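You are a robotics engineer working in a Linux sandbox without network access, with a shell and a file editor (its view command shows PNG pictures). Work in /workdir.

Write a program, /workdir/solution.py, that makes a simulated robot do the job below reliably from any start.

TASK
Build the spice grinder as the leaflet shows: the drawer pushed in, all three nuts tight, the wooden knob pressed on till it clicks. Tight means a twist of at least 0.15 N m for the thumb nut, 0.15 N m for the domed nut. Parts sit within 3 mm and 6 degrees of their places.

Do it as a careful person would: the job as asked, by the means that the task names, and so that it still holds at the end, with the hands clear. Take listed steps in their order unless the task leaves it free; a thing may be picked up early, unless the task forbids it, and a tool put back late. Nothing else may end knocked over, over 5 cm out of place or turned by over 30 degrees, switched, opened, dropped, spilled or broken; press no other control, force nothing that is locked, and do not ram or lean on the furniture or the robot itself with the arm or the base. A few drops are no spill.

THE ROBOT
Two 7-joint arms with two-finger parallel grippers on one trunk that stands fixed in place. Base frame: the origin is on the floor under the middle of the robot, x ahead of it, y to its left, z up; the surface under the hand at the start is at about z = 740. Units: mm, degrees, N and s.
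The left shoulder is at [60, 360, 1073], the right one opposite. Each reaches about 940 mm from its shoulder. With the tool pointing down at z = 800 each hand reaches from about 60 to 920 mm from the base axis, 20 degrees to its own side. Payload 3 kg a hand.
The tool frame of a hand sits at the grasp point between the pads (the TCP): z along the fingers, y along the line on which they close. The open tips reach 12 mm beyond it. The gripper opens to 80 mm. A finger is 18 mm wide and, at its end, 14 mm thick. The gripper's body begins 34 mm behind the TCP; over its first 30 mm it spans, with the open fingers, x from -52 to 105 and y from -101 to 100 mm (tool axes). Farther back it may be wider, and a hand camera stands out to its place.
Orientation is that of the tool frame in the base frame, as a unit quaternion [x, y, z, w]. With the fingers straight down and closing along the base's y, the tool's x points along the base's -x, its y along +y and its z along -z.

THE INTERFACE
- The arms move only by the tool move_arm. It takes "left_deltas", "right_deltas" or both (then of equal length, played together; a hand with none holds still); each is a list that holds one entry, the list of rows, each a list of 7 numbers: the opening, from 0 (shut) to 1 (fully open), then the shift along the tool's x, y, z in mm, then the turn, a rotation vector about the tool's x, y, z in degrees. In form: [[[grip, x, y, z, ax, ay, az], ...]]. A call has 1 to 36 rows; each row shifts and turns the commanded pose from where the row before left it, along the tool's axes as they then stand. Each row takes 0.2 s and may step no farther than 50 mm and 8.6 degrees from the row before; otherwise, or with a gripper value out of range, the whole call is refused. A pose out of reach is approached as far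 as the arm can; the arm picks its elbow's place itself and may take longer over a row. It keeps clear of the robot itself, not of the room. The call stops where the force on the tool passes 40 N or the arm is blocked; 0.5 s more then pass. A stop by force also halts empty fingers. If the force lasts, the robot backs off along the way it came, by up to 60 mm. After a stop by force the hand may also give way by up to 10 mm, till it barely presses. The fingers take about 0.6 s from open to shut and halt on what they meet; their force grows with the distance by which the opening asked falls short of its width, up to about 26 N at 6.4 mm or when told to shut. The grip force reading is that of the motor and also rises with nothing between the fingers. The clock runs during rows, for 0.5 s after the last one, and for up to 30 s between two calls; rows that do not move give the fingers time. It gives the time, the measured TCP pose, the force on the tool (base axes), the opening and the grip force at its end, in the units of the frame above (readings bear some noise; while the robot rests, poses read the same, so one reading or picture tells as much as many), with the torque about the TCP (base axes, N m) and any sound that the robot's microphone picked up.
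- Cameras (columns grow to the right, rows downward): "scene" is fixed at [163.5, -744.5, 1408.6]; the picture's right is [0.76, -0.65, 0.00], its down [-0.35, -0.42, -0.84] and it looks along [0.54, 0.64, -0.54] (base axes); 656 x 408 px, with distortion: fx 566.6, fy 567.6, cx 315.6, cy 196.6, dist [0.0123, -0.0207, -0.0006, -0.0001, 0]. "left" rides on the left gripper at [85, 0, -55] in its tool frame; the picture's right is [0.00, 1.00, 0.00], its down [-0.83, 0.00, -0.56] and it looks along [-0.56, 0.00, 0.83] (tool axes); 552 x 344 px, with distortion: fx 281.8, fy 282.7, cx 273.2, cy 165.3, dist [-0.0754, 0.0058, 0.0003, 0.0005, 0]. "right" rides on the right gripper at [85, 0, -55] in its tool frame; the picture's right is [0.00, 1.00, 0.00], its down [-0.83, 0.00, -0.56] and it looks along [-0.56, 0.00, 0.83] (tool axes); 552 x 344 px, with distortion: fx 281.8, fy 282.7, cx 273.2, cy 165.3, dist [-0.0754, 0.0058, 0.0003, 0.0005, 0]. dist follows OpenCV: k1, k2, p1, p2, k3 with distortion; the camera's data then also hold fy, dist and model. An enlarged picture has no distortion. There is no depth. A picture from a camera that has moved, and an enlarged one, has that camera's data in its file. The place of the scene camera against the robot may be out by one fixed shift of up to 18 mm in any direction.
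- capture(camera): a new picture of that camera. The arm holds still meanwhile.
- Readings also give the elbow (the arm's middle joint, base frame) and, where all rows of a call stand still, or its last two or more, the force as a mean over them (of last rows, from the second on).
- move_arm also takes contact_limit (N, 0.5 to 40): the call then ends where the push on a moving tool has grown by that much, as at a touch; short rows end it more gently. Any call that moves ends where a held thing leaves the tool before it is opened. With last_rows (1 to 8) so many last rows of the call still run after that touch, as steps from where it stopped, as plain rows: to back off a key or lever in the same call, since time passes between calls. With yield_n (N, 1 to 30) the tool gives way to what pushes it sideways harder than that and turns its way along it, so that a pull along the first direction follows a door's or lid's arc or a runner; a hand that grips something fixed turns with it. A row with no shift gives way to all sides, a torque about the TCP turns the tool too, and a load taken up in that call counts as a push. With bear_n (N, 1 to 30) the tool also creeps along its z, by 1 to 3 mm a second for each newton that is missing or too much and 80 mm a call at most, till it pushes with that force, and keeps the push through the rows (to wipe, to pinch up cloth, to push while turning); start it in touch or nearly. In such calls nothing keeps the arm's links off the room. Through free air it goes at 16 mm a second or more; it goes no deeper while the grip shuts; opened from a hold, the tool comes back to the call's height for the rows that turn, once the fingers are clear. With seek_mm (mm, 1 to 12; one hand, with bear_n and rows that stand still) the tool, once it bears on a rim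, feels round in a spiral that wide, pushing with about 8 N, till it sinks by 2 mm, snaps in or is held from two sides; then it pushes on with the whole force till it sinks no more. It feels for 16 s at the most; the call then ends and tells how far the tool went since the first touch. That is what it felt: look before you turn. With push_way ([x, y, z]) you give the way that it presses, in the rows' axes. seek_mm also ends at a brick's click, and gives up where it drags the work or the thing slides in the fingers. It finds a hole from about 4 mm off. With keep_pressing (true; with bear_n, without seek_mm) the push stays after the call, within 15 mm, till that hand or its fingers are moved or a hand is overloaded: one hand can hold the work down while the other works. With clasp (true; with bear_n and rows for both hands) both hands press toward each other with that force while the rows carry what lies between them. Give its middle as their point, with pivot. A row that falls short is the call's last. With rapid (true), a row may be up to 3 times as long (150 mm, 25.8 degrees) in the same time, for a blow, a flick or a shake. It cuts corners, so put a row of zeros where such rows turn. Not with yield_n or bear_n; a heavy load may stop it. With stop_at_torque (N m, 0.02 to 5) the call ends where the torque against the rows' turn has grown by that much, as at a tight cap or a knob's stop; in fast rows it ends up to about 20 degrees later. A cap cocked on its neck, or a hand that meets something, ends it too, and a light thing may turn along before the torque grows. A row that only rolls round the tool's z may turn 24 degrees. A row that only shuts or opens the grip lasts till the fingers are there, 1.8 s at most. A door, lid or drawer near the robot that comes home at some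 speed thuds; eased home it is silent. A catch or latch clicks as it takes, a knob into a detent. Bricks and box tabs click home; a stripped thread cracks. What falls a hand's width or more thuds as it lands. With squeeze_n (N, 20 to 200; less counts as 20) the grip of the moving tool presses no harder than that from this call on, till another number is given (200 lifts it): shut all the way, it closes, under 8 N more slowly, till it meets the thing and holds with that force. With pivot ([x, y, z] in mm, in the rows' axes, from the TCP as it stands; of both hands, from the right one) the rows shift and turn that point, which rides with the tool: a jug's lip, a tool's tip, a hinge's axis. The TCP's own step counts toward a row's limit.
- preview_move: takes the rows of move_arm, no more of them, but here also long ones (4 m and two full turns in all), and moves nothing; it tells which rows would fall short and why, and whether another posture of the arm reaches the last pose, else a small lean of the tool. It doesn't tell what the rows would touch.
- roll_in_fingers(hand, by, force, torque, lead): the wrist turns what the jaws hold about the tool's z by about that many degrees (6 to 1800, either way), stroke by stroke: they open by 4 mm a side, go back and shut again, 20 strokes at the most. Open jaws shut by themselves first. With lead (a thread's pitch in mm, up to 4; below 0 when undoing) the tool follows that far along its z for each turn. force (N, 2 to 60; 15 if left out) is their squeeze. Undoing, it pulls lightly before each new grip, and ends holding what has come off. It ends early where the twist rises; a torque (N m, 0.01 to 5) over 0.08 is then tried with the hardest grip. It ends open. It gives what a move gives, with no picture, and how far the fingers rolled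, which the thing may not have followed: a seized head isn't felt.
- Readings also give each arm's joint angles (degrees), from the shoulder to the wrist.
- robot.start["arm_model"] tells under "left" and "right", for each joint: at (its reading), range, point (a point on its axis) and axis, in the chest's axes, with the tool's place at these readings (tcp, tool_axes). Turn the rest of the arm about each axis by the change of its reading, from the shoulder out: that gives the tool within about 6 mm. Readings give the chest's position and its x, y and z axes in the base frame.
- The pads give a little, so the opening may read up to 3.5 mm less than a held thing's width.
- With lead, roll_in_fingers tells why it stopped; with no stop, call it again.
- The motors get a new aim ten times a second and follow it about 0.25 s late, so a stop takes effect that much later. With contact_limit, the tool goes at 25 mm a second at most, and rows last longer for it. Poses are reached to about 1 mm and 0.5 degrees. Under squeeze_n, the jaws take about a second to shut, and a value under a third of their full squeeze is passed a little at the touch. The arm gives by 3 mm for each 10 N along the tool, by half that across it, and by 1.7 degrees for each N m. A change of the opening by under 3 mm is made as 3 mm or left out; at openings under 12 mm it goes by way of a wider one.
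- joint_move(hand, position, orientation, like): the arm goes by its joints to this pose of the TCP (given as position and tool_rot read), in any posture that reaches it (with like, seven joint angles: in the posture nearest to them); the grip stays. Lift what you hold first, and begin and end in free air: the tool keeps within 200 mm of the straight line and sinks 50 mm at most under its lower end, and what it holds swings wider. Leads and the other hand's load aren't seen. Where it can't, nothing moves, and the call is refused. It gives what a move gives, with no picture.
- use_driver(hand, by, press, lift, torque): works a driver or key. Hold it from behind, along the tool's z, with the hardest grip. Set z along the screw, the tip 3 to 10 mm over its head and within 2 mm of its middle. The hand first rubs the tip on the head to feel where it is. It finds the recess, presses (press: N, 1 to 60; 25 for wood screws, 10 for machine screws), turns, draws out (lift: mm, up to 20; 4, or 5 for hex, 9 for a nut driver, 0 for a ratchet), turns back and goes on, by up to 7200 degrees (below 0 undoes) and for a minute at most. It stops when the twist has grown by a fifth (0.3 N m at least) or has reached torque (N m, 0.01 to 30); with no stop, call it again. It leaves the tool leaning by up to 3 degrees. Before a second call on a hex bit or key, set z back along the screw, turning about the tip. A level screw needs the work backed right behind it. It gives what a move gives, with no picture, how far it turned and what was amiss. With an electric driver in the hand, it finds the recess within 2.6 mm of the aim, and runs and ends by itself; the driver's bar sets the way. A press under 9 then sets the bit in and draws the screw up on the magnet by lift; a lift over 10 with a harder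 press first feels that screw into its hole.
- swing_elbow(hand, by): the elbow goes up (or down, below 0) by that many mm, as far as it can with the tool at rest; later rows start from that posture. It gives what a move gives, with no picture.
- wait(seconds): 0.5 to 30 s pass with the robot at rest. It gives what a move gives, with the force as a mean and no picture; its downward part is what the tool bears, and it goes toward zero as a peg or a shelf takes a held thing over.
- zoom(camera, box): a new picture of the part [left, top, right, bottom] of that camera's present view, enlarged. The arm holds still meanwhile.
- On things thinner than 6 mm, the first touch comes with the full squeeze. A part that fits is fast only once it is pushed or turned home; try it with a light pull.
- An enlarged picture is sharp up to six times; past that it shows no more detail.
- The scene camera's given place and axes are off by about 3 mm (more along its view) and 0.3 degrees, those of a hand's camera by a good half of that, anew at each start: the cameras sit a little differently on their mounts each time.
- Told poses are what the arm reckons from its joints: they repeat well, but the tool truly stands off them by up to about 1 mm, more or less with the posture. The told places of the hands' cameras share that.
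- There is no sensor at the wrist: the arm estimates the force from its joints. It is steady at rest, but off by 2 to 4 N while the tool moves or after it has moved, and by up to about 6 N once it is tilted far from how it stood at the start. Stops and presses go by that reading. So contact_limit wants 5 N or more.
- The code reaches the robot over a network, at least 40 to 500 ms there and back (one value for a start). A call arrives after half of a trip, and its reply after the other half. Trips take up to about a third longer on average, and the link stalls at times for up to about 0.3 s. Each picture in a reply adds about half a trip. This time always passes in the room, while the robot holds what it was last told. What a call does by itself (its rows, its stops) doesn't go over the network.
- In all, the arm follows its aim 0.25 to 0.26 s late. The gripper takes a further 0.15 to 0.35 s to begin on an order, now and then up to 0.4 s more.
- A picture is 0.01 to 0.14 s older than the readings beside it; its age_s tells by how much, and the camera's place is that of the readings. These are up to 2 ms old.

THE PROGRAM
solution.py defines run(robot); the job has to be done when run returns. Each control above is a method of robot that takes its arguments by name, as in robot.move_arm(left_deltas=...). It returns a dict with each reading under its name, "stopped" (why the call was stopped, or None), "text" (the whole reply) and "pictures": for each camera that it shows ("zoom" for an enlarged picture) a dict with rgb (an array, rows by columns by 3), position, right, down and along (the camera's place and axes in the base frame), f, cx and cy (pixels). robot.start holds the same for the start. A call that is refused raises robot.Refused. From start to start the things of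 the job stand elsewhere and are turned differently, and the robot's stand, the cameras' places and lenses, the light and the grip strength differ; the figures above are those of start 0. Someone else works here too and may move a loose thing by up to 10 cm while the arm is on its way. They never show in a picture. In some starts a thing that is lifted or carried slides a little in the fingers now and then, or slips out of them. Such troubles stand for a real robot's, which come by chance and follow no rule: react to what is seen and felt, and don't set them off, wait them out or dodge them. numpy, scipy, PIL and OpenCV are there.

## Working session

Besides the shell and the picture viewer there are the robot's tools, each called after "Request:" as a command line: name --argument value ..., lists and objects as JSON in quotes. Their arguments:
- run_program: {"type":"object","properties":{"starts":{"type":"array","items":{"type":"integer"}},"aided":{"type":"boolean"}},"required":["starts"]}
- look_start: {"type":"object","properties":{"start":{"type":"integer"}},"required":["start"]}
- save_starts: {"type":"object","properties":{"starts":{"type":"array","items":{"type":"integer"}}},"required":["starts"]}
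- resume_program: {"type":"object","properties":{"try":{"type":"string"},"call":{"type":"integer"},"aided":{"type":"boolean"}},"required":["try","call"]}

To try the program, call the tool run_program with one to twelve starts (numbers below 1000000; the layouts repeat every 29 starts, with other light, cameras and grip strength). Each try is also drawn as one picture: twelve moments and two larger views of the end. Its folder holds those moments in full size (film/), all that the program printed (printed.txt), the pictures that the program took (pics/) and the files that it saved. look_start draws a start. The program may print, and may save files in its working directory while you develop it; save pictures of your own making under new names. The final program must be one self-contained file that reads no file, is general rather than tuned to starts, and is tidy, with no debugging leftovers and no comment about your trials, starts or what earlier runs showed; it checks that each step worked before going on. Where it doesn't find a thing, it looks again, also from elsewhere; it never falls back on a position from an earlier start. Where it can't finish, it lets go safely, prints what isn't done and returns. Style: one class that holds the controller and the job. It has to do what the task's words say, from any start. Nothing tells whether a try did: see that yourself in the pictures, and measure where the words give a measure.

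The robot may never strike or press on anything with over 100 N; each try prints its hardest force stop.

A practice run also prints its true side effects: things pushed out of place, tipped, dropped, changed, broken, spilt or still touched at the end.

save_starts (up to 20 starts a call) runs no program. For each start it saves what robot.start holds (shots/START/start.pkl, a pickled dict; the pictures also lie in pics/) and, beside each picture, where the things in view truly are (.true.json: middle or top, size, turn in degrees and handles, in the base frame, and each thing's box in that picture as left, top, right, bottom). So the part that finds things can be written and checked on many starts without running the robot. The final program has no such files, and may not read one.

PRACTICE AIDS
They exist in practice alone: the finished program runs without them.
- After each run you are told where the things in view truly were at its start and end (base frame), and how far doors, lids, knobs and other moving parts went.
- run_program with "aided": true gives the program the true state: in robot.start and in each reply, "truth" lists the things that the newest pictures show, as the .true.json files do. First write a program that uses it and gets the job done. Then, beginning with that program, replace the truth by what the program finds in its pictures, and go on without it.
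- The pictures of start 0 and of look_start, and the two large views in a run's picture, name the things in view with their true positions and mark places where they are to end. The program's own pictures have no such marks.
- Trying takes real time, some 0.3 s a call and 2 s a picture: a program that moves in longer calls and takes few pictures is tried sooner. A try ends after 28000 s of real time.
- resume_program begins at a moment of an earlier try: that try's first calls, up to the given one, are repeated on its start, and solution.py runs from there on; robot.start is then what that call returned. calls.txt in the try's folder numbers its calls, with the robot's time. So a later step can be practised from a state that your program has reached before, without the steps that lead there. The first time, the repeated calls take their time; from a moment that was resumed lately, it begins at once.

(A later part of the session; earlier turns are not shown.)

```bash
cd /workdir && cat src/60_robot.py
```

```text
# ---------------------------------------------------------------- the robot and the job

CAMERA_MOUNT = shift(85, 0, -55) @ turn(y=-34.21) @ turn(z=90)
STANDBY = {"left": shift(450, 520, 1160) @ DOWN, "right": shift(450, -520, 1160) @ DOWN}
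# Rounds of looks over the table: x, lean, y of the left hand, y of the right hand.
SURVEYS = (
    ((480, 20, 380, -60), (690, 0, 380, -60), (690, 0, 120, -330), (480, 20, 120, -330)),
    ((420, 15, 20, -450), (740, 10, 220, -250), (740, 10, 480, -150), (420, 15, 480, 20)),
)
SEARCH_ORDER = ("leaflet", "case", "drawer", "hopper", "bridge", "rest", "crank", "ring", "knob",
                "collar", "bushing", "first thumb nut", "second thumb nut", "domed nut", "shaft")
# In the case's frame: room to work round it, to slide it, and to bring the drawer.
CASE_ROOM = block(None, 110, 102, (-5, 300))
SLIDING_ROOM = block(None, 88, 80, (-5, 300))
DRAWER_ROOM = (block(None, (-58, 80), (-222, 0), (11, 300)),
               block(None, (-115, 160), (-290, 0), (70, 300)))
# The fingers that stop the crank straddle its far end; that hand lies below the other one.
CRANK_FORK = shift(THROW + 1, 0, -3) @ turn(z=180) @ DOWN @ turn(y=-75)
UNDER_CRANK = list(itertools.product((66, 77, 88, 99), (-8, 8), range(-135, 0, 12)))
HIGH = TABLE_Z + 235
FARTHEST = 980
SURROUNDINGS = list(itertools.product((-18, 18), (-18, 18), (-25, 8)))
# The way of the drawer's leading corner into the case: shifts from its seat, and the drawer's turn.
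DRAWER_ENTRY = ((-3, -110, 2, 5), (-3, -102, 2, 5), (-3, -100, 0, 5), (-3, -94, 0, 5),
                (1.6, -94, 0, 5), (1.6, -94, 0, 2.5), (1.6, -94, 0, 0), (0.5, -86, 0, 0))
PECKS = ((0, 0), (1.5, 0), (-1.5, 0), (0, 1.3), (0, -1.3), (3, 0), (-3, 0))


class GrinderBuilder:
    """Drives both arms and builds the grinder. A step that fails raises RuntimeError."""

    def __init__(self, robot):
        self.robot = robot
        self.reading = dict(robot.start)
        self.arms = {hand: arm_model(robot.start, hand) for hand in HANDS}
        self.opening = dict.fromkeys(HANDS, 80.0)
        self.lens = {}
        self.camera_fix = {}
        self.table_colour = {}
        self.loose = {}
        self.fitted = {}
        self.load = None
        self.clicked = False
        self.flats = 0.0
        self.approach = None
        self.mishaps = []

    # ------------------------------------------------------------ moving

    def call(self, control, **arguments):
        reply = getattr(self.robot, control)(**arguments)
        self.reading.update(reply)
        self.clicked |= bool(re.search("heard:.*(snap|click)", reply["text"]))
        return reply

    def tool(self, hand):
        pose = shift(*self.reading[hand + "_position"])
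        pose[:3, :3] = Rotation.from_quat(self.reading[hand + "_tool_rot"]).as_matrix()
        return pose

    def gap(self, hand):
        return self.reading[hand + "_finger_gap"]

    def rows(self, hand, poses):
        steps = [inv(a) @ b for a, b in zip([self.tool(hand)] + poses, poses)]
        return [[self.opening[hand] / 80, *map(float, step[:3, 3]), *map(float, rotation_of(step))]
                for step in steps]

    def follow(self, hand, poses, **options):
        """Move through poses; tells whether the hand got there without a stop."""
        while poses:
            poses = between(self.tool(hand), poses[0], 48)[:-1] + poses
            chunk, poses = poses[:36], poses[36:]
            reply = self.call("move_arm", **{hand + "_deltas": [self.rows(hand, chunk)]}, **options)
            if self.carried(hand) and not self.opening[hand]:
                self.check_grip(reply["stopped"])
            allowed = 4 if "out of reach" in reply["text"] else np.inf if options else 12
            if reply["stopped"] or norm((self.tool(hand) - chunk[-1])[:3, 3]) > allowed:
                return False
        return True

    def move(self, hand, pose, step=40.0, **options):
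        return self.follow(hand, between(self.tool(hand), pose, step), **options)

    def stay(self, hand, rows=1, **options):
        return self.follow(hand, [self.tool(hand)] * rows, **options)

    def set_opening(self, hand, opening):
        self.opening[hand] = float(opening)
        self.stay(hand)

    def settle(self, hand, pose):
        """Repeat a short move until the measured pose is the one asked for."""
        for _ in range(4):
            error = inv(self.tool(hand)) @ pose
            if max(norm(error[:2, 3]), abs(error[2, 3]) / 2, norm(rotation_of(error))) < 0.55:
                break
            if not self.move(hand, pose):
                raise RuntimeError(f"the {hand} hand does not get where it should")

    def withdraw(self, hand, distance):
        self.move(hand, self.tool(hand) @ shift(z=-distance), step=15)

    # ------------------------------------------------------------ where things are

    def pose_of(self, name):
        if self.load and self.load["name"] == name:
            return self.tool(self.load["hand"]) @ inv(self.load["grasp"])
        return self.pose_of("case") @ self.fitted[name] if name in self.fitted else self.loose[name]

    def names(self, *without):
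        return [name for name in [*self.loose, *self.fitted] if name not in without]

    def body(self, name):
        """A thing's solids in its own frame; the case's include what has been fitted to it."""
        parts = self.fitted.items() if name == "case" else ()
        return SOLIDS[name] + [s for part, pose in parts for s in placed(SOLIDS[part], pose)]

    def solids(self, *without):
        return [s for name in self.names(*without) for s in placed(SOLIDS[name], self.pose_of(name))]

    def points(self, *without):
        """Points to keep clear of. No hand gets under the fitted crank, as hands come from above."""
        points = [carry(self.pose_of(name), cloud(name)) for name in self.names(*without)]
        if "crank" in self.fitted and "crank" not in without:
            points.append(carry(self.pose_of("crank"), UNDER_CRANK))
        return np.vstack(points)

    def obstacles(self):
        return self.points(self.load and self.load["name"]) if self.loose else np.zeros((0, 3))

    def carried(self, hand):
        """The solids of what a hand holds, in its tool frame."""
        if self.load and self.load["hand"] == hand:
            return placed(SOLIDS[self.load["name"]], inv(self.load["grasp"]))
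        return []

    # ------------------------------------------------------------ paths

    def courses(self, hand, goal, floor, margin):
        """Ways over the table to above the goal, the best first. A load is kept low."""
        start, load = self.tool(hand), self.carried(hand)
        solids = PALM + finger_solids(self.gap(hand) if load else 80)
        shape = np.vstack([surface_points(s, 14) for s in solids] + [surface_points(s, 6) for s in load])
        heights = height_map(self.obstacles(), margin)
        first, last = at_height(start, 0), at_height(goal, 0)
        vias = [[(560, np.clip((start[1, 3] + goal[1, 3]) / 2, -350, 350), 0)], []]
        if load:
            vias += [[carry(turn(z=angle), (radius, 0, 0)) + place[:3, 3]] for angle in range(0, 360, 45)
                     for radius, place in ((150, last), (170, (first + last) / 2))]
        else:
            floor = max(floor, min(start[2, 3], goal[2, 3]))
        options = []
        for via, long_way in itertools.product(vias, (False, True)):
            poses = [first] + between(first, last, 20 if load else 30, long_way, via)
            needed = np.maximum(clear_heights(heights, shape, poses), floor)
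            needed = ndimage.maximum_filter1d(needed, 3)
            needed = ndimage.grey_closing(needed, 5) if load else np.minimum(
                np.maximum.accumulate(needed), np.maximum.accumulate(needed[::-1])[::-1])
            risk = len(poses) + (needed - needed.min()).sum() / 30 + 99 * long_way
            if load:
                places = np.array(poses)[:, :3, 3]
                over_case = np.abs(carry(inv(self.loose["case"]), places)[:, :2]).max(axis=1) < 75
                near_edge = (places[:, 0] < 390) | (np.abs(places[:, 1]) > 480)
                risk += 6 * np.count_nonzero(over_case | near_edge)
            options.append((risk, [at_height(pose, z) for pose, z in zip(poses, needed)]))
        return [course for _, course in sorted(options, key=lambda option: option[0])]

    def route(self, hand, goal, floor):
        """A path up, across and down to the goal that is in reach and clear of things."""
        start, load, points = self.tool(hand), self.carried(hand), self.obstacles()
        closing = PALM + finger_solids(self.gap(hand) if load else self.opening[hand])
        for margin in (14, 4):
            for extra, course in itertools.product((0, 40, 90), self.courses(hand, goal, floor, margin)):
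                stops = [raised(pose, extra) for pose in course]
                stops[0] = at_height(start, max(start[2, 3], stops[0][2, 3]))
                stops[-1] = at_height(goal, max(goal[2, 3], stops[-1][2, 3]))
                legs = [between(a, b, 25 if load else 45) for a, b in zip([start] + stops, stops + [goal])
                        if not np.allclose(a, b, atol=0.01)]
                path = [pose for leg in legs for pose in leg] or [goal]
                joints, room = solve_arm(self.arms[hand], path)
                away = [norm(pose[:2, 3] - start[:2, 3]) > 1 for pose in path[:-1]] + [True]
                if (room[away].min() > 1 and np.abs(np.diff(joints, axis=0)).max(initial=0) < 60
                        and forearm_clearance(self.arms[hand], joints[away], points).min() > 0
                        and clearances(closing, between(stops[-1], goal, 15), points).min() > 1):
                    return path
        raise RuntimeError(f"there is no free path for the {hand} hand")

    def travel(self, hand, goal, floor=HIGH):
        if not self.follow(hand, self.route(hand, goal, floor)):
            raise RuntimeError(f"the {hand} hand was stopped on its way")

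    def contorted(self, hand):
        """Whether an arm has drifted far from the posture that the plans reckon with."""
        joints = solve_arm(self.arms[hand], [self.tool(hand)])[0]
        elbow = arm_posture(self.arms[hand], joints)[2][3, 0]
        return (norm(elbow - self.reading[hand + "_elbow"]) > 110
                or np.abs(joints[0] - self.reading[hand + "_joint angles"]).max() > 80)

    def stand_by(self, *hands):
        """Take hands out of the way, and give their arms their easy posture back."""
        for hand in hands:
            pose = STANDBY[hand]
            if norm(self.tool(hand)[:3, 3] - pose[:3, 3]) > 20:
                self.travel(hand, pose)
            if self.contorted(hand):
                self.straighten(hand)

    def escape(self, hand):
        """Bring back a hand that has no ordinary way left: up and in, then by its joints."""
        for inward in (0, 40, 80):
            tool = self.tool(hand)
            if tool[2, 3] < HIGH + 60:
                home = (self.arms[hand]["point"][0] - tool[:3, 3]) * (1, 1, 0)
                self.move(hand, shift(*inward * home / norm(home)) @ at_height(tool, HIGH + 90), step=20)
        if self.tool(hand)[2, 3] > HIGH + 30:
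            self.straighten(hand)

    def straighten(self, hand):
        pose = STANDBY[hand]
        self.call("joint_move", hand=hand, position=pose[:3, 3].tolist(),
                  orientation=Rotation.from_matrix(pose[:3, :3]).as_quat().tolist(),
                  like=solve_arm(self.arms[hand], [pose])[0][0].tolist())

    def make_way(self, hand, *idle):
        """Get ready to work with one hand."""
        self.stand_by(*[other for other in idle if other != hand])
        if self.contorted(hand):
            self.stand_by(hand)

    def strain(self, hand, poses, opening, points, twist=0):
        """How awkward each tool pose is to get into along the tool; infinite where it can't be."""
        fingers, costs = finger_solids(opening), np.full(len(poses), np.inf)
        changes = [np.eye(4), shift(z=-45)] + [turn(z=twist * k / 2) for k in (-2, -1, 1, 2) if twist]
        joints, room = solve_arm(self.arms[hand], [pose @ change for change in changes for pose in poses])
        room = room.reshape(-1, len(poses)).min(axis=0)
        good = np.flatnonzero((room > 4) & (lowest(fingers, poses) > 0.8))
        if len(good):
            poses = np.array(poses)[good]
            bulk = np.min([clearances(swept(PALM, 45), poses, points), lowest(PALM, poses),
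                           forearm_clearance(self.arms[hand], joints[good], points)], axis=0)
            tips = clearances(swept(fingers, 45), poses, points)
            cost = (np.maximum(0, 15 - bulk) ** 2 / 12 + np.maximum(0, 8 - tips) ** 2 / 6
                    + np.maximum(0, 25 - room[good]) / 3 + [abs(heading_of(p)) / 90 for p in poses])
            for failed in [pose for owner, pose in self.mishaps if owner == hand]:
                apart = norm((poses - failed)[:, :3] @ ((50, 0), (0, 0), (0, -50), (1, 1)), axis=(1, 2))
                cost += np.maximum(0, 15 - apart / 3)
            costs[good] = np.where((bulk > 3.5) & (tips > 1.0), cost, np.inf)
        return costs

    def takers(self, name, ways):
        """The (cost, hand, hold) in which a part can be taken, roughly from the easiest on."""
        pose, points = self.pose_of(name), self.points(name)
        for level in sorted({way["cost"] // 4 for way in ways}):
            options = []
            for hand, side in zip(HANDS, (pose[1, 3], -pose[1, 3])):
                for opening in {way["opening"] for way in ways} if side > -190 else ():
                    alike = [w for w in ways if (w["opening"], w["cost"] // 4) == (opening, level)]
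                    costs = self.strain(hand, [pose @ w["taken"] for w in alike], opening, points) if alike else ()
                    options += [(cost + way["cost"] - min(side, 100) / 40, hand, way)
                                for cost, way in zip(costs, alike) if cost < np.inf]
            yield level * 4, sorted(options, key=lambda option: option[0])[:16]

    def plan(self, name, goals, for_fitting):
        """The best hand, hold and goal for taking a part to one of the goals, or None."""
        if not goals or self.covered(name):
            return None
        pose, points = self.pose_of(name), self.points(name)
        known, twist = {}, 50 * (for_fitting and name == "crank")
        changes = [np.eye(4)] + [shift(x=85)] * (for_fitting and name == "drawer")
        best, choice, least = np.inf, None, min(extra for _, extra in goals)
        for level, options in self.takers(name, holds(name, pose, for_fitting)):
            for cost, hand, way in options:
                if cost + least + 1 >= best:
                    break
                targets = [goal @ way["grasp"] for goal, _ in goals]
                drops = np.clip(1.5 - lowest(finger_solids(0), targets), 0, 6) * is_tipped(pose)
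                targets = [raised(target, drop) for target, drop in zip(targets, drops)]
                keys = [(hand, *np.round(target[:3], 2).flat) for target in targets]
                fresh = [k for k, key in enumerate(keys) if key not in known]
                if fresh:
                    costs = sum(self.strain(hand, [targets[k] @ change for k in fresh],
                                            way["width"] + 9, points, twist) for change in changes)
                    known.update(zip([keys[k] for k in fresh], costs))
                for (goal, extra), key, target, drop in zip(goals, keys, targets, drops):
                    swing = abs(wrap(heading_of(target) - heading_of(pose @ way["grasp"])))
                    total = cost + extra + known[key] + swing / 120 + drop
                    if total < best:
                        best, choice = total, (hand, way, goal)
            if best < level + least + 6:
                break
        return choice

    # ------------------------------------------------------------ seeing

    def view_of(self, hand, picture):
        camera = shift(*picture["position"])
        axes = np.transpose([picture["right"], picture["down"], picture["along"]])
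        camera[:3, :3] = Rotation.from_matrix(axes).as_matrix()
        tool = self.tool(hand)
        return dict(rgb=np.ascontiguousarray(picture["rgb"], np.uint8), told=inv(tool) @ camera,
                    camera=tool @ self.camera_fix.get(hand, CAMERA_MOUNT), tool=tool, hand=hand,
                    fx=picture["f"], fy=picture.get("fy", picture["f"]), cx=picture["cx"],
                    cy=picture["cy"], dist=picture.get("dist", [0.0] * 5),
                    table=self.table_colour.get(hand),
                    hands=placed(finger_solids(self.gap(hand)), tool))

    def look(self, hand, around=None):
        """A view from a hand's camera; enlarged round some points, if they are given."""
        if around is None:
            self.lens[hand] = self.call("capture", camera=hand)["pictures"][hand]
            return self.view_of(hand, self.lens[hand])
        whole = self.view_of(hand, self.lens[hand])
        size = np.array(whole["rgb"].shape[1::-1])
        pixels = np.clip(project(whole, around)[0], 0, size)
        half = size / 2 * np.clip(((np.ptp(pixels, axis=0) + 36) / size).max(), 1 / 5, 1)
        middle = np.clip((pixels.min(axis=0) + pixels.max(axis=0)) / 2, half, size - half)
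        box = [int(value) for value in (*(middle - half), *(middle + half))]
        return self.view_of(hand, self.call("zoom", camera=hand, box=box)["pictures"]["zoom"])

    def look_at(self, hand, name):
        return self.look(hand, carry(self.pose_of(name), cloud(name)))

    def calibrate(self, views):
        """Find how each camera truly sits, from the open fingers in its views."""
        for hand in HANDS:
            own = [view for view in views if view["hand"] == hand]
            in_tool = [dict(view, camera=CAMERA_MOUNT, hands=[]) for view in own]
            offset, found = fit_pose(OPEN_PADS, np.eye(4), in_tool, [], (3, 3, 3, 0.01, 0.01, 0.01), 9)
            if found < 0.4:
                raise RuntimeError(f"the {hand} camera does not show its fingers")
            self.camera_fix[hand], self.table_colour[hand] = inv(offset) @ CAMERA_MOUNT, table_colour(own)
            for view in own:
                view.update(camera=view["tool"] @ self.camera_fix[hand], table=self.table_colour[hand])

    def sweep(self, stations):
        """Views of the table from both hands."""
        views = []
        for number, (x, lean, *sides) in enumerate(stations):
            goals = {hand: shift(x, y, 1020) @ DOWN @ turn(y=lean) for hand, y in zip(HANDS, sides)}
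            if number == 0:
                for hand in sorted(HANDS, key=lambda h: -abs(goals[h][1, 3])):
                    self.travel(hand, goals[hand], floor=1020)
            else:
                rows = {hand: self.rows(hand, between(self.tool(hand), goals[hand])) for hand in HANDS}
                count = max(map(len, rows.values())) + 1
                self.call("move_arm", **{
                    hand + "_deltas": [own + [own[0][:1] + [0.0] * 6] * (count - len(own))]
                    for hand, own in rows.items()})
            for hand in HANDS:
                views.append(self.look(hand))
                views[-1]["hands"] += placed(self.carried(hand), self.tool(hand))
        return views

    def match(self, name, pose, views, known):
        """A thing's pose refined from a guess, and how well the views bear it out."""
        solids, spread = self.body(name), (3, 3, 1, 0.5, 0.5, 10 if is_tipped(pose) else 4)
        if name == "crank":
            spread = (3, 3, 3, 3, 3, 4)
        pose, edges = fit_pose(solids, pose, views, known, spread, 8)
        colours = colour_share(solids, pose, views, known)
        return grounded(name, pose), (2 * edges + colours) * (min(edges, colours) > 0.27)

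    def search(self, name, views, known, wall, ways):
        """The pose of a thing on the table, or None if nothing in the views is like it."""
        allowed = GRID[..., 0] < (wall - 70 if name == "leaflet" else min(wall - 20, FARTHEST))
        best, choice, layer = 0.0, None, layer_maker(views, known)
        for lie, yaws in ways:
            for score, guess in candidates(layer, self.body(name), lie, yaws, allowed, 3):
                pose, likeness = self.match(name, guess, views, known) if score > 0.27 else (None, 0)
                if likeness and score + likeness > best:
                    best, choice = score + likeness, pose
        return choice

    def inspect(self, name):
        """Look closely from two sides at a part that may lie any way; tells whether it is there."""
        points = carry(self.loose[name], cloud(name))
        middle = (points.min(axis=0) + points.max(axis=0)) / 2
        hand, others, views = HANDS[int(middle[1] < 0)], self.solids(name), []
        poses = [shift(*middle[:2], HIGH) @ turn(z=heading) @ DOWN @ shift(x=ahead)
                 for heading in range(-60, 61, 30) for ahead in (40, 150)]
        poses = [pose for pose, room in zip(poses, solve_arm(self.arms[hand], poses)[1])
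                 if room > 8 and not hidden(middle[None], (pose @ CAMERA_MOUNT)[:3, 3], others)[0]]
        if poses:
            self.make_way(hand, *HANDS)
            for pose in (poses[0], poses[-1]):
                self.travel(hand, pose)
                views.append(self.look(hand, middle + 1.3 * (points - middle)))
            guesses = [centred(name, on_table(0, 0, yaw) @ lie, middle)
                       for lie, yaws in lies(name) for yaw in yaws] if is_round(name) else []
            for spread, starts in (((3, 3, 1, 1, 1, 8), [self.loose[name], *guesses]), ((1, 1, 2, 5, 5, 2), ())):
                pose = self.measure(name, views, spread, 8, starts, enough=1)
                if pose is None:
                    return False
                self.loose[name] = grounded(name, pose)
        return True

    def survey(self):
        """Find everything that lies on the table, from further places where need be."""
        missing = [name for name in SEARCH_ORDER if name not in self.fitted
                   and not (self.load and self.load["name"] == name)]
        views, known = [], []
        for stations in SURVEYS:
            any_way = bool(self.loose)
            views += self.sweep(stations)
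            if len(self.camera_fix) < len(HANDS):
                self.calibrate(views)
            wall = wall_distance(views)
            for name in [name for name in missing if name in self.loose]:
                guess = grounded(name, self.loose[name])
                pose, likeness = self.match(name, guess, views, self.solids(name, *self.fitted))
                if likeness:
                    self.loose[name] = pose
                    known += placed(self.body(name), pose)
                    missing.remove(name)
            for name in list(missing):
                pose = self.search(name, views, known, wall, lies(name)[:None if any_way else 1])
                if pose is None:
                    continue
                if name == "case":
                    pose = self.facing(pose, views)
                self.loose[name] = pose
                if any_way and name in SEATS and not self.inspect(name):
                    del self.loose[name]
                    continue
                known += placed(self.body(name), self.loose[name])
                missing.remove(name)
            if not missing:
                return self.find_crank(views) if "crank" in self.fitted else True
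        raise RuntimeError("not found: " + ", ".join(missing))

    def facing(self, case, views):
        """The case's pose, turned so that its opening is on the side where it shows dark."""
        if "drawer" in self.fitted:
            return case @ turn(z=180 * (case[:2, 0] @ self.loose["case"][:2, 0] < 0))
        face = np.array([(x, -58.3, z) for x in range(-35, 36, 5) for z in range(20, 52, 5)])
        closed = [dict(solid, holes=()) for solid in placed(SOLIDS["case"], case)]
        for stations in (SURVEYS[1], None):
            darkness = [colour_votes(views, "black", points, closed).sum()
                        - colour_votes(views, "dark wood", points, closed).sum()
                        for points in (carry(case, face), carry(case @ turn(z=180), face))]
            if abs(darkness[0] - darkness[1]) > 0.4 * len(face) or stations is None:
                return case @ turn(z=180 * np.argmax(darkness))
            views = views + self.sweep(stations)

    def measure(self, name, views, spread, reach, guesses=(), axes=np.eye(4), least=0.33, enough=0.62):
        """The pose of a part near one of the guesses, or None if it is not seen.

        At least a share of its edges must be found; once enough are, further guesses are left untried.
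        """
        others, pose, edges = self.solids(name), None, -1.0
        for guess in guesses or [self.pose_of(name)]:
            fit = fit_pose(SOLIDS[name], guess, views, others, spread, reach, axes)
            if fit[1] > edges + 0.02:
                pose, edges = fit
            if edges > enough:
                break
        colours = colour_share(SOLIDS[name], pose, views, others)
        return pose if edges > least and edges + colours > least + 0.37 else None

    def relocate(self, name, view):
        """Measure a part on the table anew; it may lie flat or be propped up."""
        spread = (3, 3, 0.8, 0.3, 0.3, 5 if is_tipped(self.loose[name]) else 2)
        if name == "crank":
            spread = (3, 3, 2, 4, 4, 2)
        guesses = [shift(x, y) @ self.loose[name] for x, y in itertools.product((0, -8, 8), repeat=2)]
        pose = self.measure(name, [view], spread, 7, guesses, enough=0.5)
        if pose is None:
            raise RuntimeError(f"the {name} is not where it was")
        self.loose[name] = grounded(name, pose)

    def check_grip(self, stopped):
        if "left the tool" in str(stopped) or self.gap(self.load["hand"]) < self.load["width"] / 2:
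            name, self.load = self.load["name"], None
            if name != "case":
                del self.loose[name]
            raise RuntimeError(f"the {name} slipped out of the fingers")

    def check_load(self):
        """Measure how the part lies in the fingers; tells whether it is still held well."""
        hand, name = self.load["hand"], self.load["name"]
        view, tool = self.look_at(hand, name), self.tool(hand)
        guesses = [tool @ shift(z=slide) @ inv(self.load["grasp"]) for slide in (0, 6, 12, -6)]
        pose = self.measure(name, [view], (2, 0.2, 2, 0.7, 4, 0.7), 7, guesses, tool, least=0.41)
        if pose is not None:
            self.load["grasp"] = inv(pose) @ tool
        return pose is not None and abs(self.gap(hand) - self.load["width"]) < 3
```

```bash
cd /workdir && sed -n 1,380p src/70_job.py
```

```text
    def check_neighbours(self, name, view):
        """Stop if something that should show near a part is gone from its place."""
        for other in self.loose:
            if norm(self.loose[other][:2, 3] - self.loose[name][:2, 3]) < 170:
                solids = placed(SOLIDS[other], self.loose[other])
                colour = main_colour(solids)
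                points = np.vstack([surface_points(s, 2) for s in solids if s["colour"] == colour])
                votes = colour_votes([view], colour, points, self.solids())
                if len(votes) > 0.15 * len(points) and votes.mean() < 0.15:
                    raise RuntimeError(f"the {other} has been moved")

    # ------------------------------------------------------------ taking and putting down

    def pick(self, name, hand, way):
        self.make_way(hand, *HANDS)
        self.opening[hand] = way["opening"]
        before = self.loose[name] @ way["taken"] @ shift(z=-45)
        self.approach = hand, self.loose[name] @ way["taken"]
        self.travel(hand, at_height(before, HIGH))
        self.check_neighbours(name, self.look(hand))
        self.travel(hand, before, floor=0)
        self.relocate(name, self.look_at(hand, name))
        grasp = self.loose[name] @ way["taken"]
        self.close_in(hand, grasp)
        self.set_opening(hand, 0)
        if abs(self.gap(hand) - way["width"]) > min(4.0, way["width"] / 2):
            self.set_opening(hand, way["opening"])
            self.withdraw(hand, 45)
            raise RuntimeError(f"the fingers missed the {name}")
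        self.load = dict(hand=hand, name=name, grasp=way["grasp"], width=way["width"])
        if name != "case":
            self.move(hand, raised(self.tool(hand), 18), step=6)

    def let_go(self):
        """Open the fingers and draw them back; returns where the part was left."""
        hand, name = self.load["hand"], self.load["name"]
        pose = self.pose_of(name)
        self.set_opening(hand, self.gap(hand) + 9)
        self.load, self.loose[name] = None, pose
        self.withdraw(hand, 45)
        return pose

    def put_down(self, goal):
        """Set the part in hand on the table; one that is not upright may roll or topple."""
        hand, name = self.load["hand"], self.load["name"]
        self.travel(hand, raised(goal, 18) @ self.load["grasp"], floor=0)
        depth = 2 if self.check_load() else 18
        self.settle(hand, raised(goal, 12) @ self.load["grasp"])
        tips = lowest(finger_solids(self.gap(hand) + 9), [goal @ self.load["grasp"]])[0]
        self.move(hand, raised(goal, max(-depth, 0.5 - tips)) @ self.load["grasp"], step=3, contact_limit=6)
        left = self.let_go()
        if not is_tipped(goal):
            self.loose[name] = on_table(*left[:2, 3], yaw_of(left))
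        elif not self.inspect(name):
            raise RuntimeError(f"the {name} has rolled away")

    def slide_case(self, goal):
        """The case is too heavy to hang from its rim, so it is drawn over the table."""
        hand = self.load["hand"]
        grasp = self.load["grasp"] = inv(self.loose["case"]) @ self.tool(hand)
        path = [raised(pose, 2) @ grasp for pose in table_path(self.loose["case"], goal, 6, 2.5)]
        arrived = self.follow(hand, path + [raised(path[-1], -2)])
        self.let_go()
        self.check_case(hand, slewed=True)
        if not arrived:
            raise RuntimeError("the case was held up on its way")

    # ------------------------------------------------------------ thinking ahead

    def kept_free(self, case, lane):
        """The room that is needed to bring the case to a pose, and to work on it there."""
        rooms = placed([CASE_ROOM, *DRAWER_ROOM] if lane else [CASE_ROOM], case)
        return rooms + [room for pose in table_path(self.loose["case"], case, 25, 12)
                        for room in placed([SLIDING_ROOM], pose)]

    def free_places(self, name, case, lying=False):
        """Spots where a part is handy and in no one's way, each as poses with their costs."""
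        own, points = cloud(name), self.points(name)
        middle = (own[:, :2].min(axis=0) + own[:, :2].max(axis=0)) / 2
        radius = norm(own[:, :2] - middle, axis=1).max()
        if lying:
            radius = max(radius, np.ptp(own[:, 2]) / 2) + 15
        spots = np.array([(x, y, TABLE_Z + np.ptp(own[:, 2]))
                          for x in range(440, 741, 20) for y in range(-440, 441, 20)])
        gaps = [cKDTree(points[points[:, 2] > TABLE_Z + z, :2]).query(spots[:, :2])[0] - margin
                for z, margin in ((-5, 25), (35, 45))]
        gaps += [distance_to(room, carry(inv(room["frame"]), spots))
                 for room in self.kept_free(case, "drawer" not in self.fitted)]
        free = np.min(gaps, axis=0) - radius
        costs = (norm(spots - self.pose_of(name)[:3, 3], axis=1) / 80 + np.abs(spots[:, 1]) / 200
                 + np.maximum(0, 35 - free) / 6)
        yaws = (-45, 0, 45, 135, 180, 225)
        if is_round(name) or name == "drawer":
            yaws = range(0, 360, 30) if is_round(name) else range(-135, -44, 30)
        chosen = []
        for k in np.argsort(costs):
            if free[k] > 0 and all(norm(spots[k] - spots[other]) > 60 for other in chosen):
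                chosen.append(k)
        return [[(on_table(*spots[k, :2], yaw) @ shift(*-middle), costs[k]) for yaw in yaws]
                for k in chosen]

    def covered(self, name):
        """Whether another part lies on a part; where the crank overlaps one, it is the crank."""
        lifted = raised(self.loose[name], 7)
        points = self.points(name, *self.fitted, "case")
        return name != "crank" and clearances(SOLIDS[name], [lifted], points)[0] < -0.5

    def neighbour(self, name):
        """The nearest small part beside a given one."""
        own = cKDTree(carry(self.loose[name], cloud(name)))
        gaps = {other: own.query(carry(pose, cloud(other)))[0].min()
                for other, pose in self.loose.items() if other in SEATS and other != name}
        if min(gaps.values(), default=np.inf) > 90:
            raise RuntimeError(f"the {name} is out of reach")
        return min(gaps, key=gaps.get)

    @contextlib.contextmanager
    def imagined(self):
        """Moves that are thought out in here leave the known places as they were."""
        saved = dict(self.loose), dict(self.fitted)
        try:
            yield
        finally:
            self.loose, self.fitted = saved

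    def seats(self, name):
        """The poses in the case's frame in which a part may be fitted."""
        if name == "crank":
            return self.crank_seats()
        seat = levelled(self.fitted["crank"] @ shift(THROW, 0, 8)) if name == "knob" else SEATS[name][0]
        if name == "drawer":
            return [seat @ shift(y=-48)]
        return [seat @ turn(z=yaw) for yaw in range(0, 360, 15 if is_round(name) else 180)]

    def plan_fitting(self, name):
        return self.plan(name, [(self.loose["case"] @ seat, 0) for seat in self.seats(name)], True)

    def places_aside(self, name, case):
        return [place for spot in self.free_places(name, case)[:8] for place in spot]

    def places_to_fit_from(self, name, case):
        places = []
        for spot in self.free_places(name, case):
            for group in [spot] if is_round(name) else [[place] for place in spot]:
                with self.imagined():
                    self.loose[name] = group[0][0]
                    places += group if self.plan_fitting(name) else []
            if len(places) >= 5 * len(spot):
                break
        return places

    def places_to_lie(self, name, case):
        """Places where a part that cannot be stood up at once lies better than it does."""
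        places, pose = [], self.pose_of(name)
        tilts = [tilt for tilt in TILTS[name] if 0 < tilt < min(tilt_of(pose) + 10, 100)]
        spin = np.degrees(np.arctan2(-pose[2, 1], -pose[2, 0]))
        for spot, tilt in itertools.product(self.free_places(name, case, True)[:5], tilts):
            for place, cost in spot:
                head = carry(place, (120, 0, 0)) - case[:3, 3]
                goal = centred(name, place @ resting(name, tilt) @ turn(z=-spin), place[:3, 3])
                places.append((goal, cost + tilt / 10 + max(0, 230 - norm(head)) / 8))
        return places

    def think_move(self, name, places, case, may_clear=True):
        """Moves that bring a part to one of places(name, case), after what hems it in."""
        moves = []
        for _ in range(3 if may_clear else 1):
            choice = self.plan(name, places(name, case), False)
            if not choice and is_round(name) and is_tipped(self.loose[name]):
                choice = self.plan(name, self.places_to_lie(name, case), False)
            if choice:
                self.loose[name] = choice[2]
                return moves + [(name, *choice)]
            if may_clear:
                moves += self.think_move(self.neighbour(name), self.places_aside, case, False)
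        raise RuntimeError(f"the {name} cannot be taken")

    def think_slide(self, station):
        """Moves that bring the case to a station, changing the hold where one won't do."""
        path, moves = [self.loose["case"], *table_path(self.loose["case"], station, 25, 8)], []
        while len(path) > 1:
            points, options = self.points("case"), []
            for _, takers in self.takers("case", holds("case", path[0], False)):
                for cost, hand, way in takers:
                    costs = self.strain(hand, [p @ way["taken"] for p in path], way["opening"], points)
                    count = np.argmax(np.append(costs, np.inf))
                    options.append((cost + costs[:count].max(initial=0) - 30 * count, count, hand, way))
            _, count, hand, way = min(options, key=lambda option: option[0], default=[0] * 4)
            if count < 2 or len(moves) > 2:
                raise RuntimeError("the case cannot be brought there")
            path = path[count - 1:]
            self.loose["case"] = path[0]
            moves.append(("case", hand, way, path[0]))
        return moves

    def think_fitting(self, name):
        """The moves that make a part ready to be fitted, and the plan for fitting it."""
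        moves = []
        for _ in range(4):
            choice = self.plan_fitting(name)
            if choice:
                return moves, choice
            moves += self.think_move(name, self.places_to_fit_from, self.loose["case"])
        raise RuntimeError(f"no hold was found for the {name}")

    def carry_out(self, moves):
        """Make moves, up to one whose outcome calls for a new plan."""
        for name, hand, way, goal in moves:
            self.pick(name, hand, way)
            (self.slide_case if name == "case" else self.put_down)(goal)
            if is_tipped(goal):
                return

    def make_ready(self, name):
        """Bring a part to where it can be fitted from; returns the hand, hold and seat for that."""
        for _ in range(6):
            with self.imagined():
                moves, (hand, way, goal) = self.think_fitting(name)
            if not moves:
                return hand, way, inv(self.loose["case"]) @ goal
            self.carry_out(moves)
        raise RuntimeError(f"the {name} cannot be made ready")

    def take(self, name):
        """Pick a part up in a hold that can fit it; returns the seat that it is to go to."""
        hand, way, seat = self.make_ready(name)
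        self.pick(name, hand, way)
        return seat

    def in_the_way(self, case):
        """The things that would hinder bringing the case to a pose, or the work there."""
        names, slack = [], 7 * (case is self.loose["case"])
        for lane, group in ((False, {"drawer"}), (True, self.loose.keys() - {"case", "drawer"})):
            points = {name: carry(self.loose[name], cloud(name)[::9]) for name in group}
            owners = np.repeat(list(points), [len(own) for own in points.values()])
            points = np.vstack(list(points.values()))
            for room in self.kept_free(case, lane):
                names += owners[inside(room, carry(inv(room["frame"]), points), slack)].tolist()
        return sorted(set(names))

    def stations(self):
        """Poses for the case, handiest first, each with the parts that lie in its way."""
        now = self.loose["case"]
        poses = [on_table(x, y, yaw) for x, y, yaw in itertools.product(
            range(560, 701, 20), range(-80, 101, 20), range(-195, 16, 15))]
        if 550 < now[0, 3] < 710 and abs(now[1, 3]) < 110 and now[1, 0] < 0.4:
            poses.append(now)
        options = []
        for pose in poses:
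            names = self.in_the_way(pose)
            if not {"leaflet", "rest"} & set(names):
                cost = (7 * len(names) + 10 * (pose is not now) + norm(pose[:2, 3] - now[:2, 3]) / 80
                        + norm(pose[:2, 3] - (610, 0)) / 20 + abs(wrap(yaw_of(pose) + 90)) / 100
                        + abs(wrap(yaw_of(pose) - yaw_of(now))) / 60)
                options.append((cost, pose, names))
        tried = []
        for _, pose, names in sorted(options, key=lambda option: option[0]):
            if all(norm((inv(pose) @ other - np.eye(4)) @ (0, 80, 0, 1)) > 35 for other in tried):
                tried.append(pose)
                yield pose, names

    def rehearse(self):
        """Think the building through; returns the first part that could not be fitted."""
        for name, (seat, _) in SEATS.items():
            try:
                self.think_fitting(name)
            except RuntimeError:
                return name
            self.fitted[name] = seat
            del self.loose[name]
        return None

    def think_station(self):
        """Moves that bring the case where the hands can work, and parts where they can get them."""
        for station, first in itertools.islice(self.stations(), 40):
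            while len(set(first)) == len(first):
                with self.imagined():
                    try:
                        moves = [move for name in first
                                 for move in self.think_move(name, self.places_aside, station)]
                        if station is not self.loose["case"]:
                            moves += self.think_slide(station)
                    except RuntimeError:
                        break
                    first.append(self.rehearse())
                if first[-1] is None:
                    return moves
        raise RuntimeError("there is no room to work on the case")

    # ------------------------------------------------------------ the steps

    def station_case(self):
        for _ in range(8):
            moves = self.think_station()
            if not moves:
                return
            self.carry_out(moves)

    def check_case(self, hand, slewed=False):
        """Measure the case from where a hand is, which may have slewed it; returns the view."""
        view, case, grip = self.look(hand), self.loose["case"], shift(*self.tool(hand)[:3, 3])
        guesses = [grip @ turn(z=angle) @ inv(grip) @ on_table(*case[:2, 3], yaw_of(case))
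                   for angle in (sorted(range(-18, 19, 3), key=abs) if slewed else (0,))]
        case = self.measure("case", [view], (2, 2, 1, 0.25, 0.25, 1), 6 + 3 * slewed, guesses)
        if case is None:
            raise RuntimeError("the case is not where it was")
        self.loose["case"] = case
        return view

    def check_hold(self):
        """Stop if the part in hand has shifted; it is then taken to hang lower than it did."""
        if not self.check_load():
            self.load["grasp"] = self.load["grasp"] @ shift(z=-12)
            raise RuntimeError(f"the {self.load['name']} has shifted in the fingers")

    def aim(self, name, seat):
        """Measure the case and the part in hand; returns the pose the part is to reach."""
        hand = self.load["hand"]
        view = self.check_case(hand)
        self.check_hold()
        goal = self.loose["case"] @ seat
        if name in GUIDES:
            guide, point = GUIDES[name]
            if name == "knob" and not self.find_crank([view, self.look_at(hand, guide)]):
                raise RuntimeError("the crank is not seen")
            close = self.look(hand, carry(self.pose_of(guide) @ shift(*point), SURROUNDINGS))
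            pose = self.measure(guide, [view, close], (0.4, 0.4, 0.5, 0.3, 0.3, 0.5), 3)
            goal[:2, 3] = carry(self.pose_of(guide) if pose is None else pose, point)[:2]
        return goal

    def bear_down(self, hand, poses, force, **options):
        """Move through poses while pressing straight down."""
        down = [float(value) for value in -self.tool(hand)[2, :3]]
        self.follow(hand, poses, bear_n=force, push_way=down, **options)

    def lower(self, name, seat, slack):
        """Lower the part in hand on to its seat, until it is no more than slack above it."""
        hand, entry = self.load["hand"], SEATS[name][1] - seat[2, 3]
        top = self.points(*self.loose.keys() - {"case"}, name)[:, 2].max() - TABLE_Z - seat[2, 3]
        goal = self.loose["case"] @ seat
        self.travel(hand, raised(goal, max(top, entry) + 12) @ self.load["grasp"], floor=0)
        if top > entry + 10:
            goal = self.aim(name, seat)
            self.settle(hand, raised(goal, top + 8) @ self.load["grasp"])

        def left():
            return self.pose_of(name)[2, 3] - goal[2, 3]

        # The knob would tip in the fingers if it were dragged about, so it is set down anew.
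        for x, y in PECKS if name == "knob" else [(0, 0)] * 3:
            self.move(hand, raised(goal, entry + 8) @ self.load["grasp"], step=10)
            goal = self.aim(name, seat)
            grasp = self.load["grasp"] @ shift(x, y)
            self.settle(hand, raised(goal, entry + 2.5) @ grasp)
            self.move(hand, raised(goal, -2) @ grasp, step=3, contact_limit=6)
            if left() > slack and name != "knob":
                self.bear_down(hand, [self.tool(hand)] * 4, 9, seek_mm=4)
                self.check_load()
            if left() <= slack and norm(self.pose_of(name)[:2, 3] - goal[:2, 3]) < 4:
                return goal
            self.move(hand, raised(self.tool(hand), max(0, entry + 8 - left())), step=5)
        raise RuntimeError(f"the {name} does not go on")

    def find_crank(self, views):
        """Measure the crank on its shaft, where it swings freely and droops until it is clamped."""
        clamped = "domed nut" in self.fitted and self.seated("domed nut", SEATS["domed nut"][0])
        hub = self.loose["case"] @ SEATS["crank"][0] @ turn(z=yaw_of(self.fitted["crank"]))
        droops = [shift(20) @ turn(y=angle) @ shift(-20) for angle in ((2.5, 0) if clamped else (13, 7, 1))]
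        arm, others = list(itertools.product(range(25, 97, 3), (-5, 0, 5), (8,))), self.solids("crank")

        def redness(yaw):
            votes = colour_votes(views, "red", carry(hub @ turn(z=yaw) @ droops[0], arm), others)
            return (votes - 0.4).sum() - abs(yaw) / 10

        from_above = views[0]["tool"][2, 2] < -0.8
        likeliest = max(range(-180, 180, 3), key=redness) if from_above else 0
        guesses = [hub @ turn(z=likeliest + yaw) @ droop
                   for yaw in ((0, -3, 3) if from_above else (0, -3, 3, -6, 6, -9, 9)) for droop in droops]
        spread = (1, 1, 0.7, 0.8, 0.8, 2) if clamped else (0.6, 0.6, 1.5, 1, 1, 2)
        pose = self.measure("crank", views, spread, 7, guesses, least=0.33 if from_above else 0.15)
```

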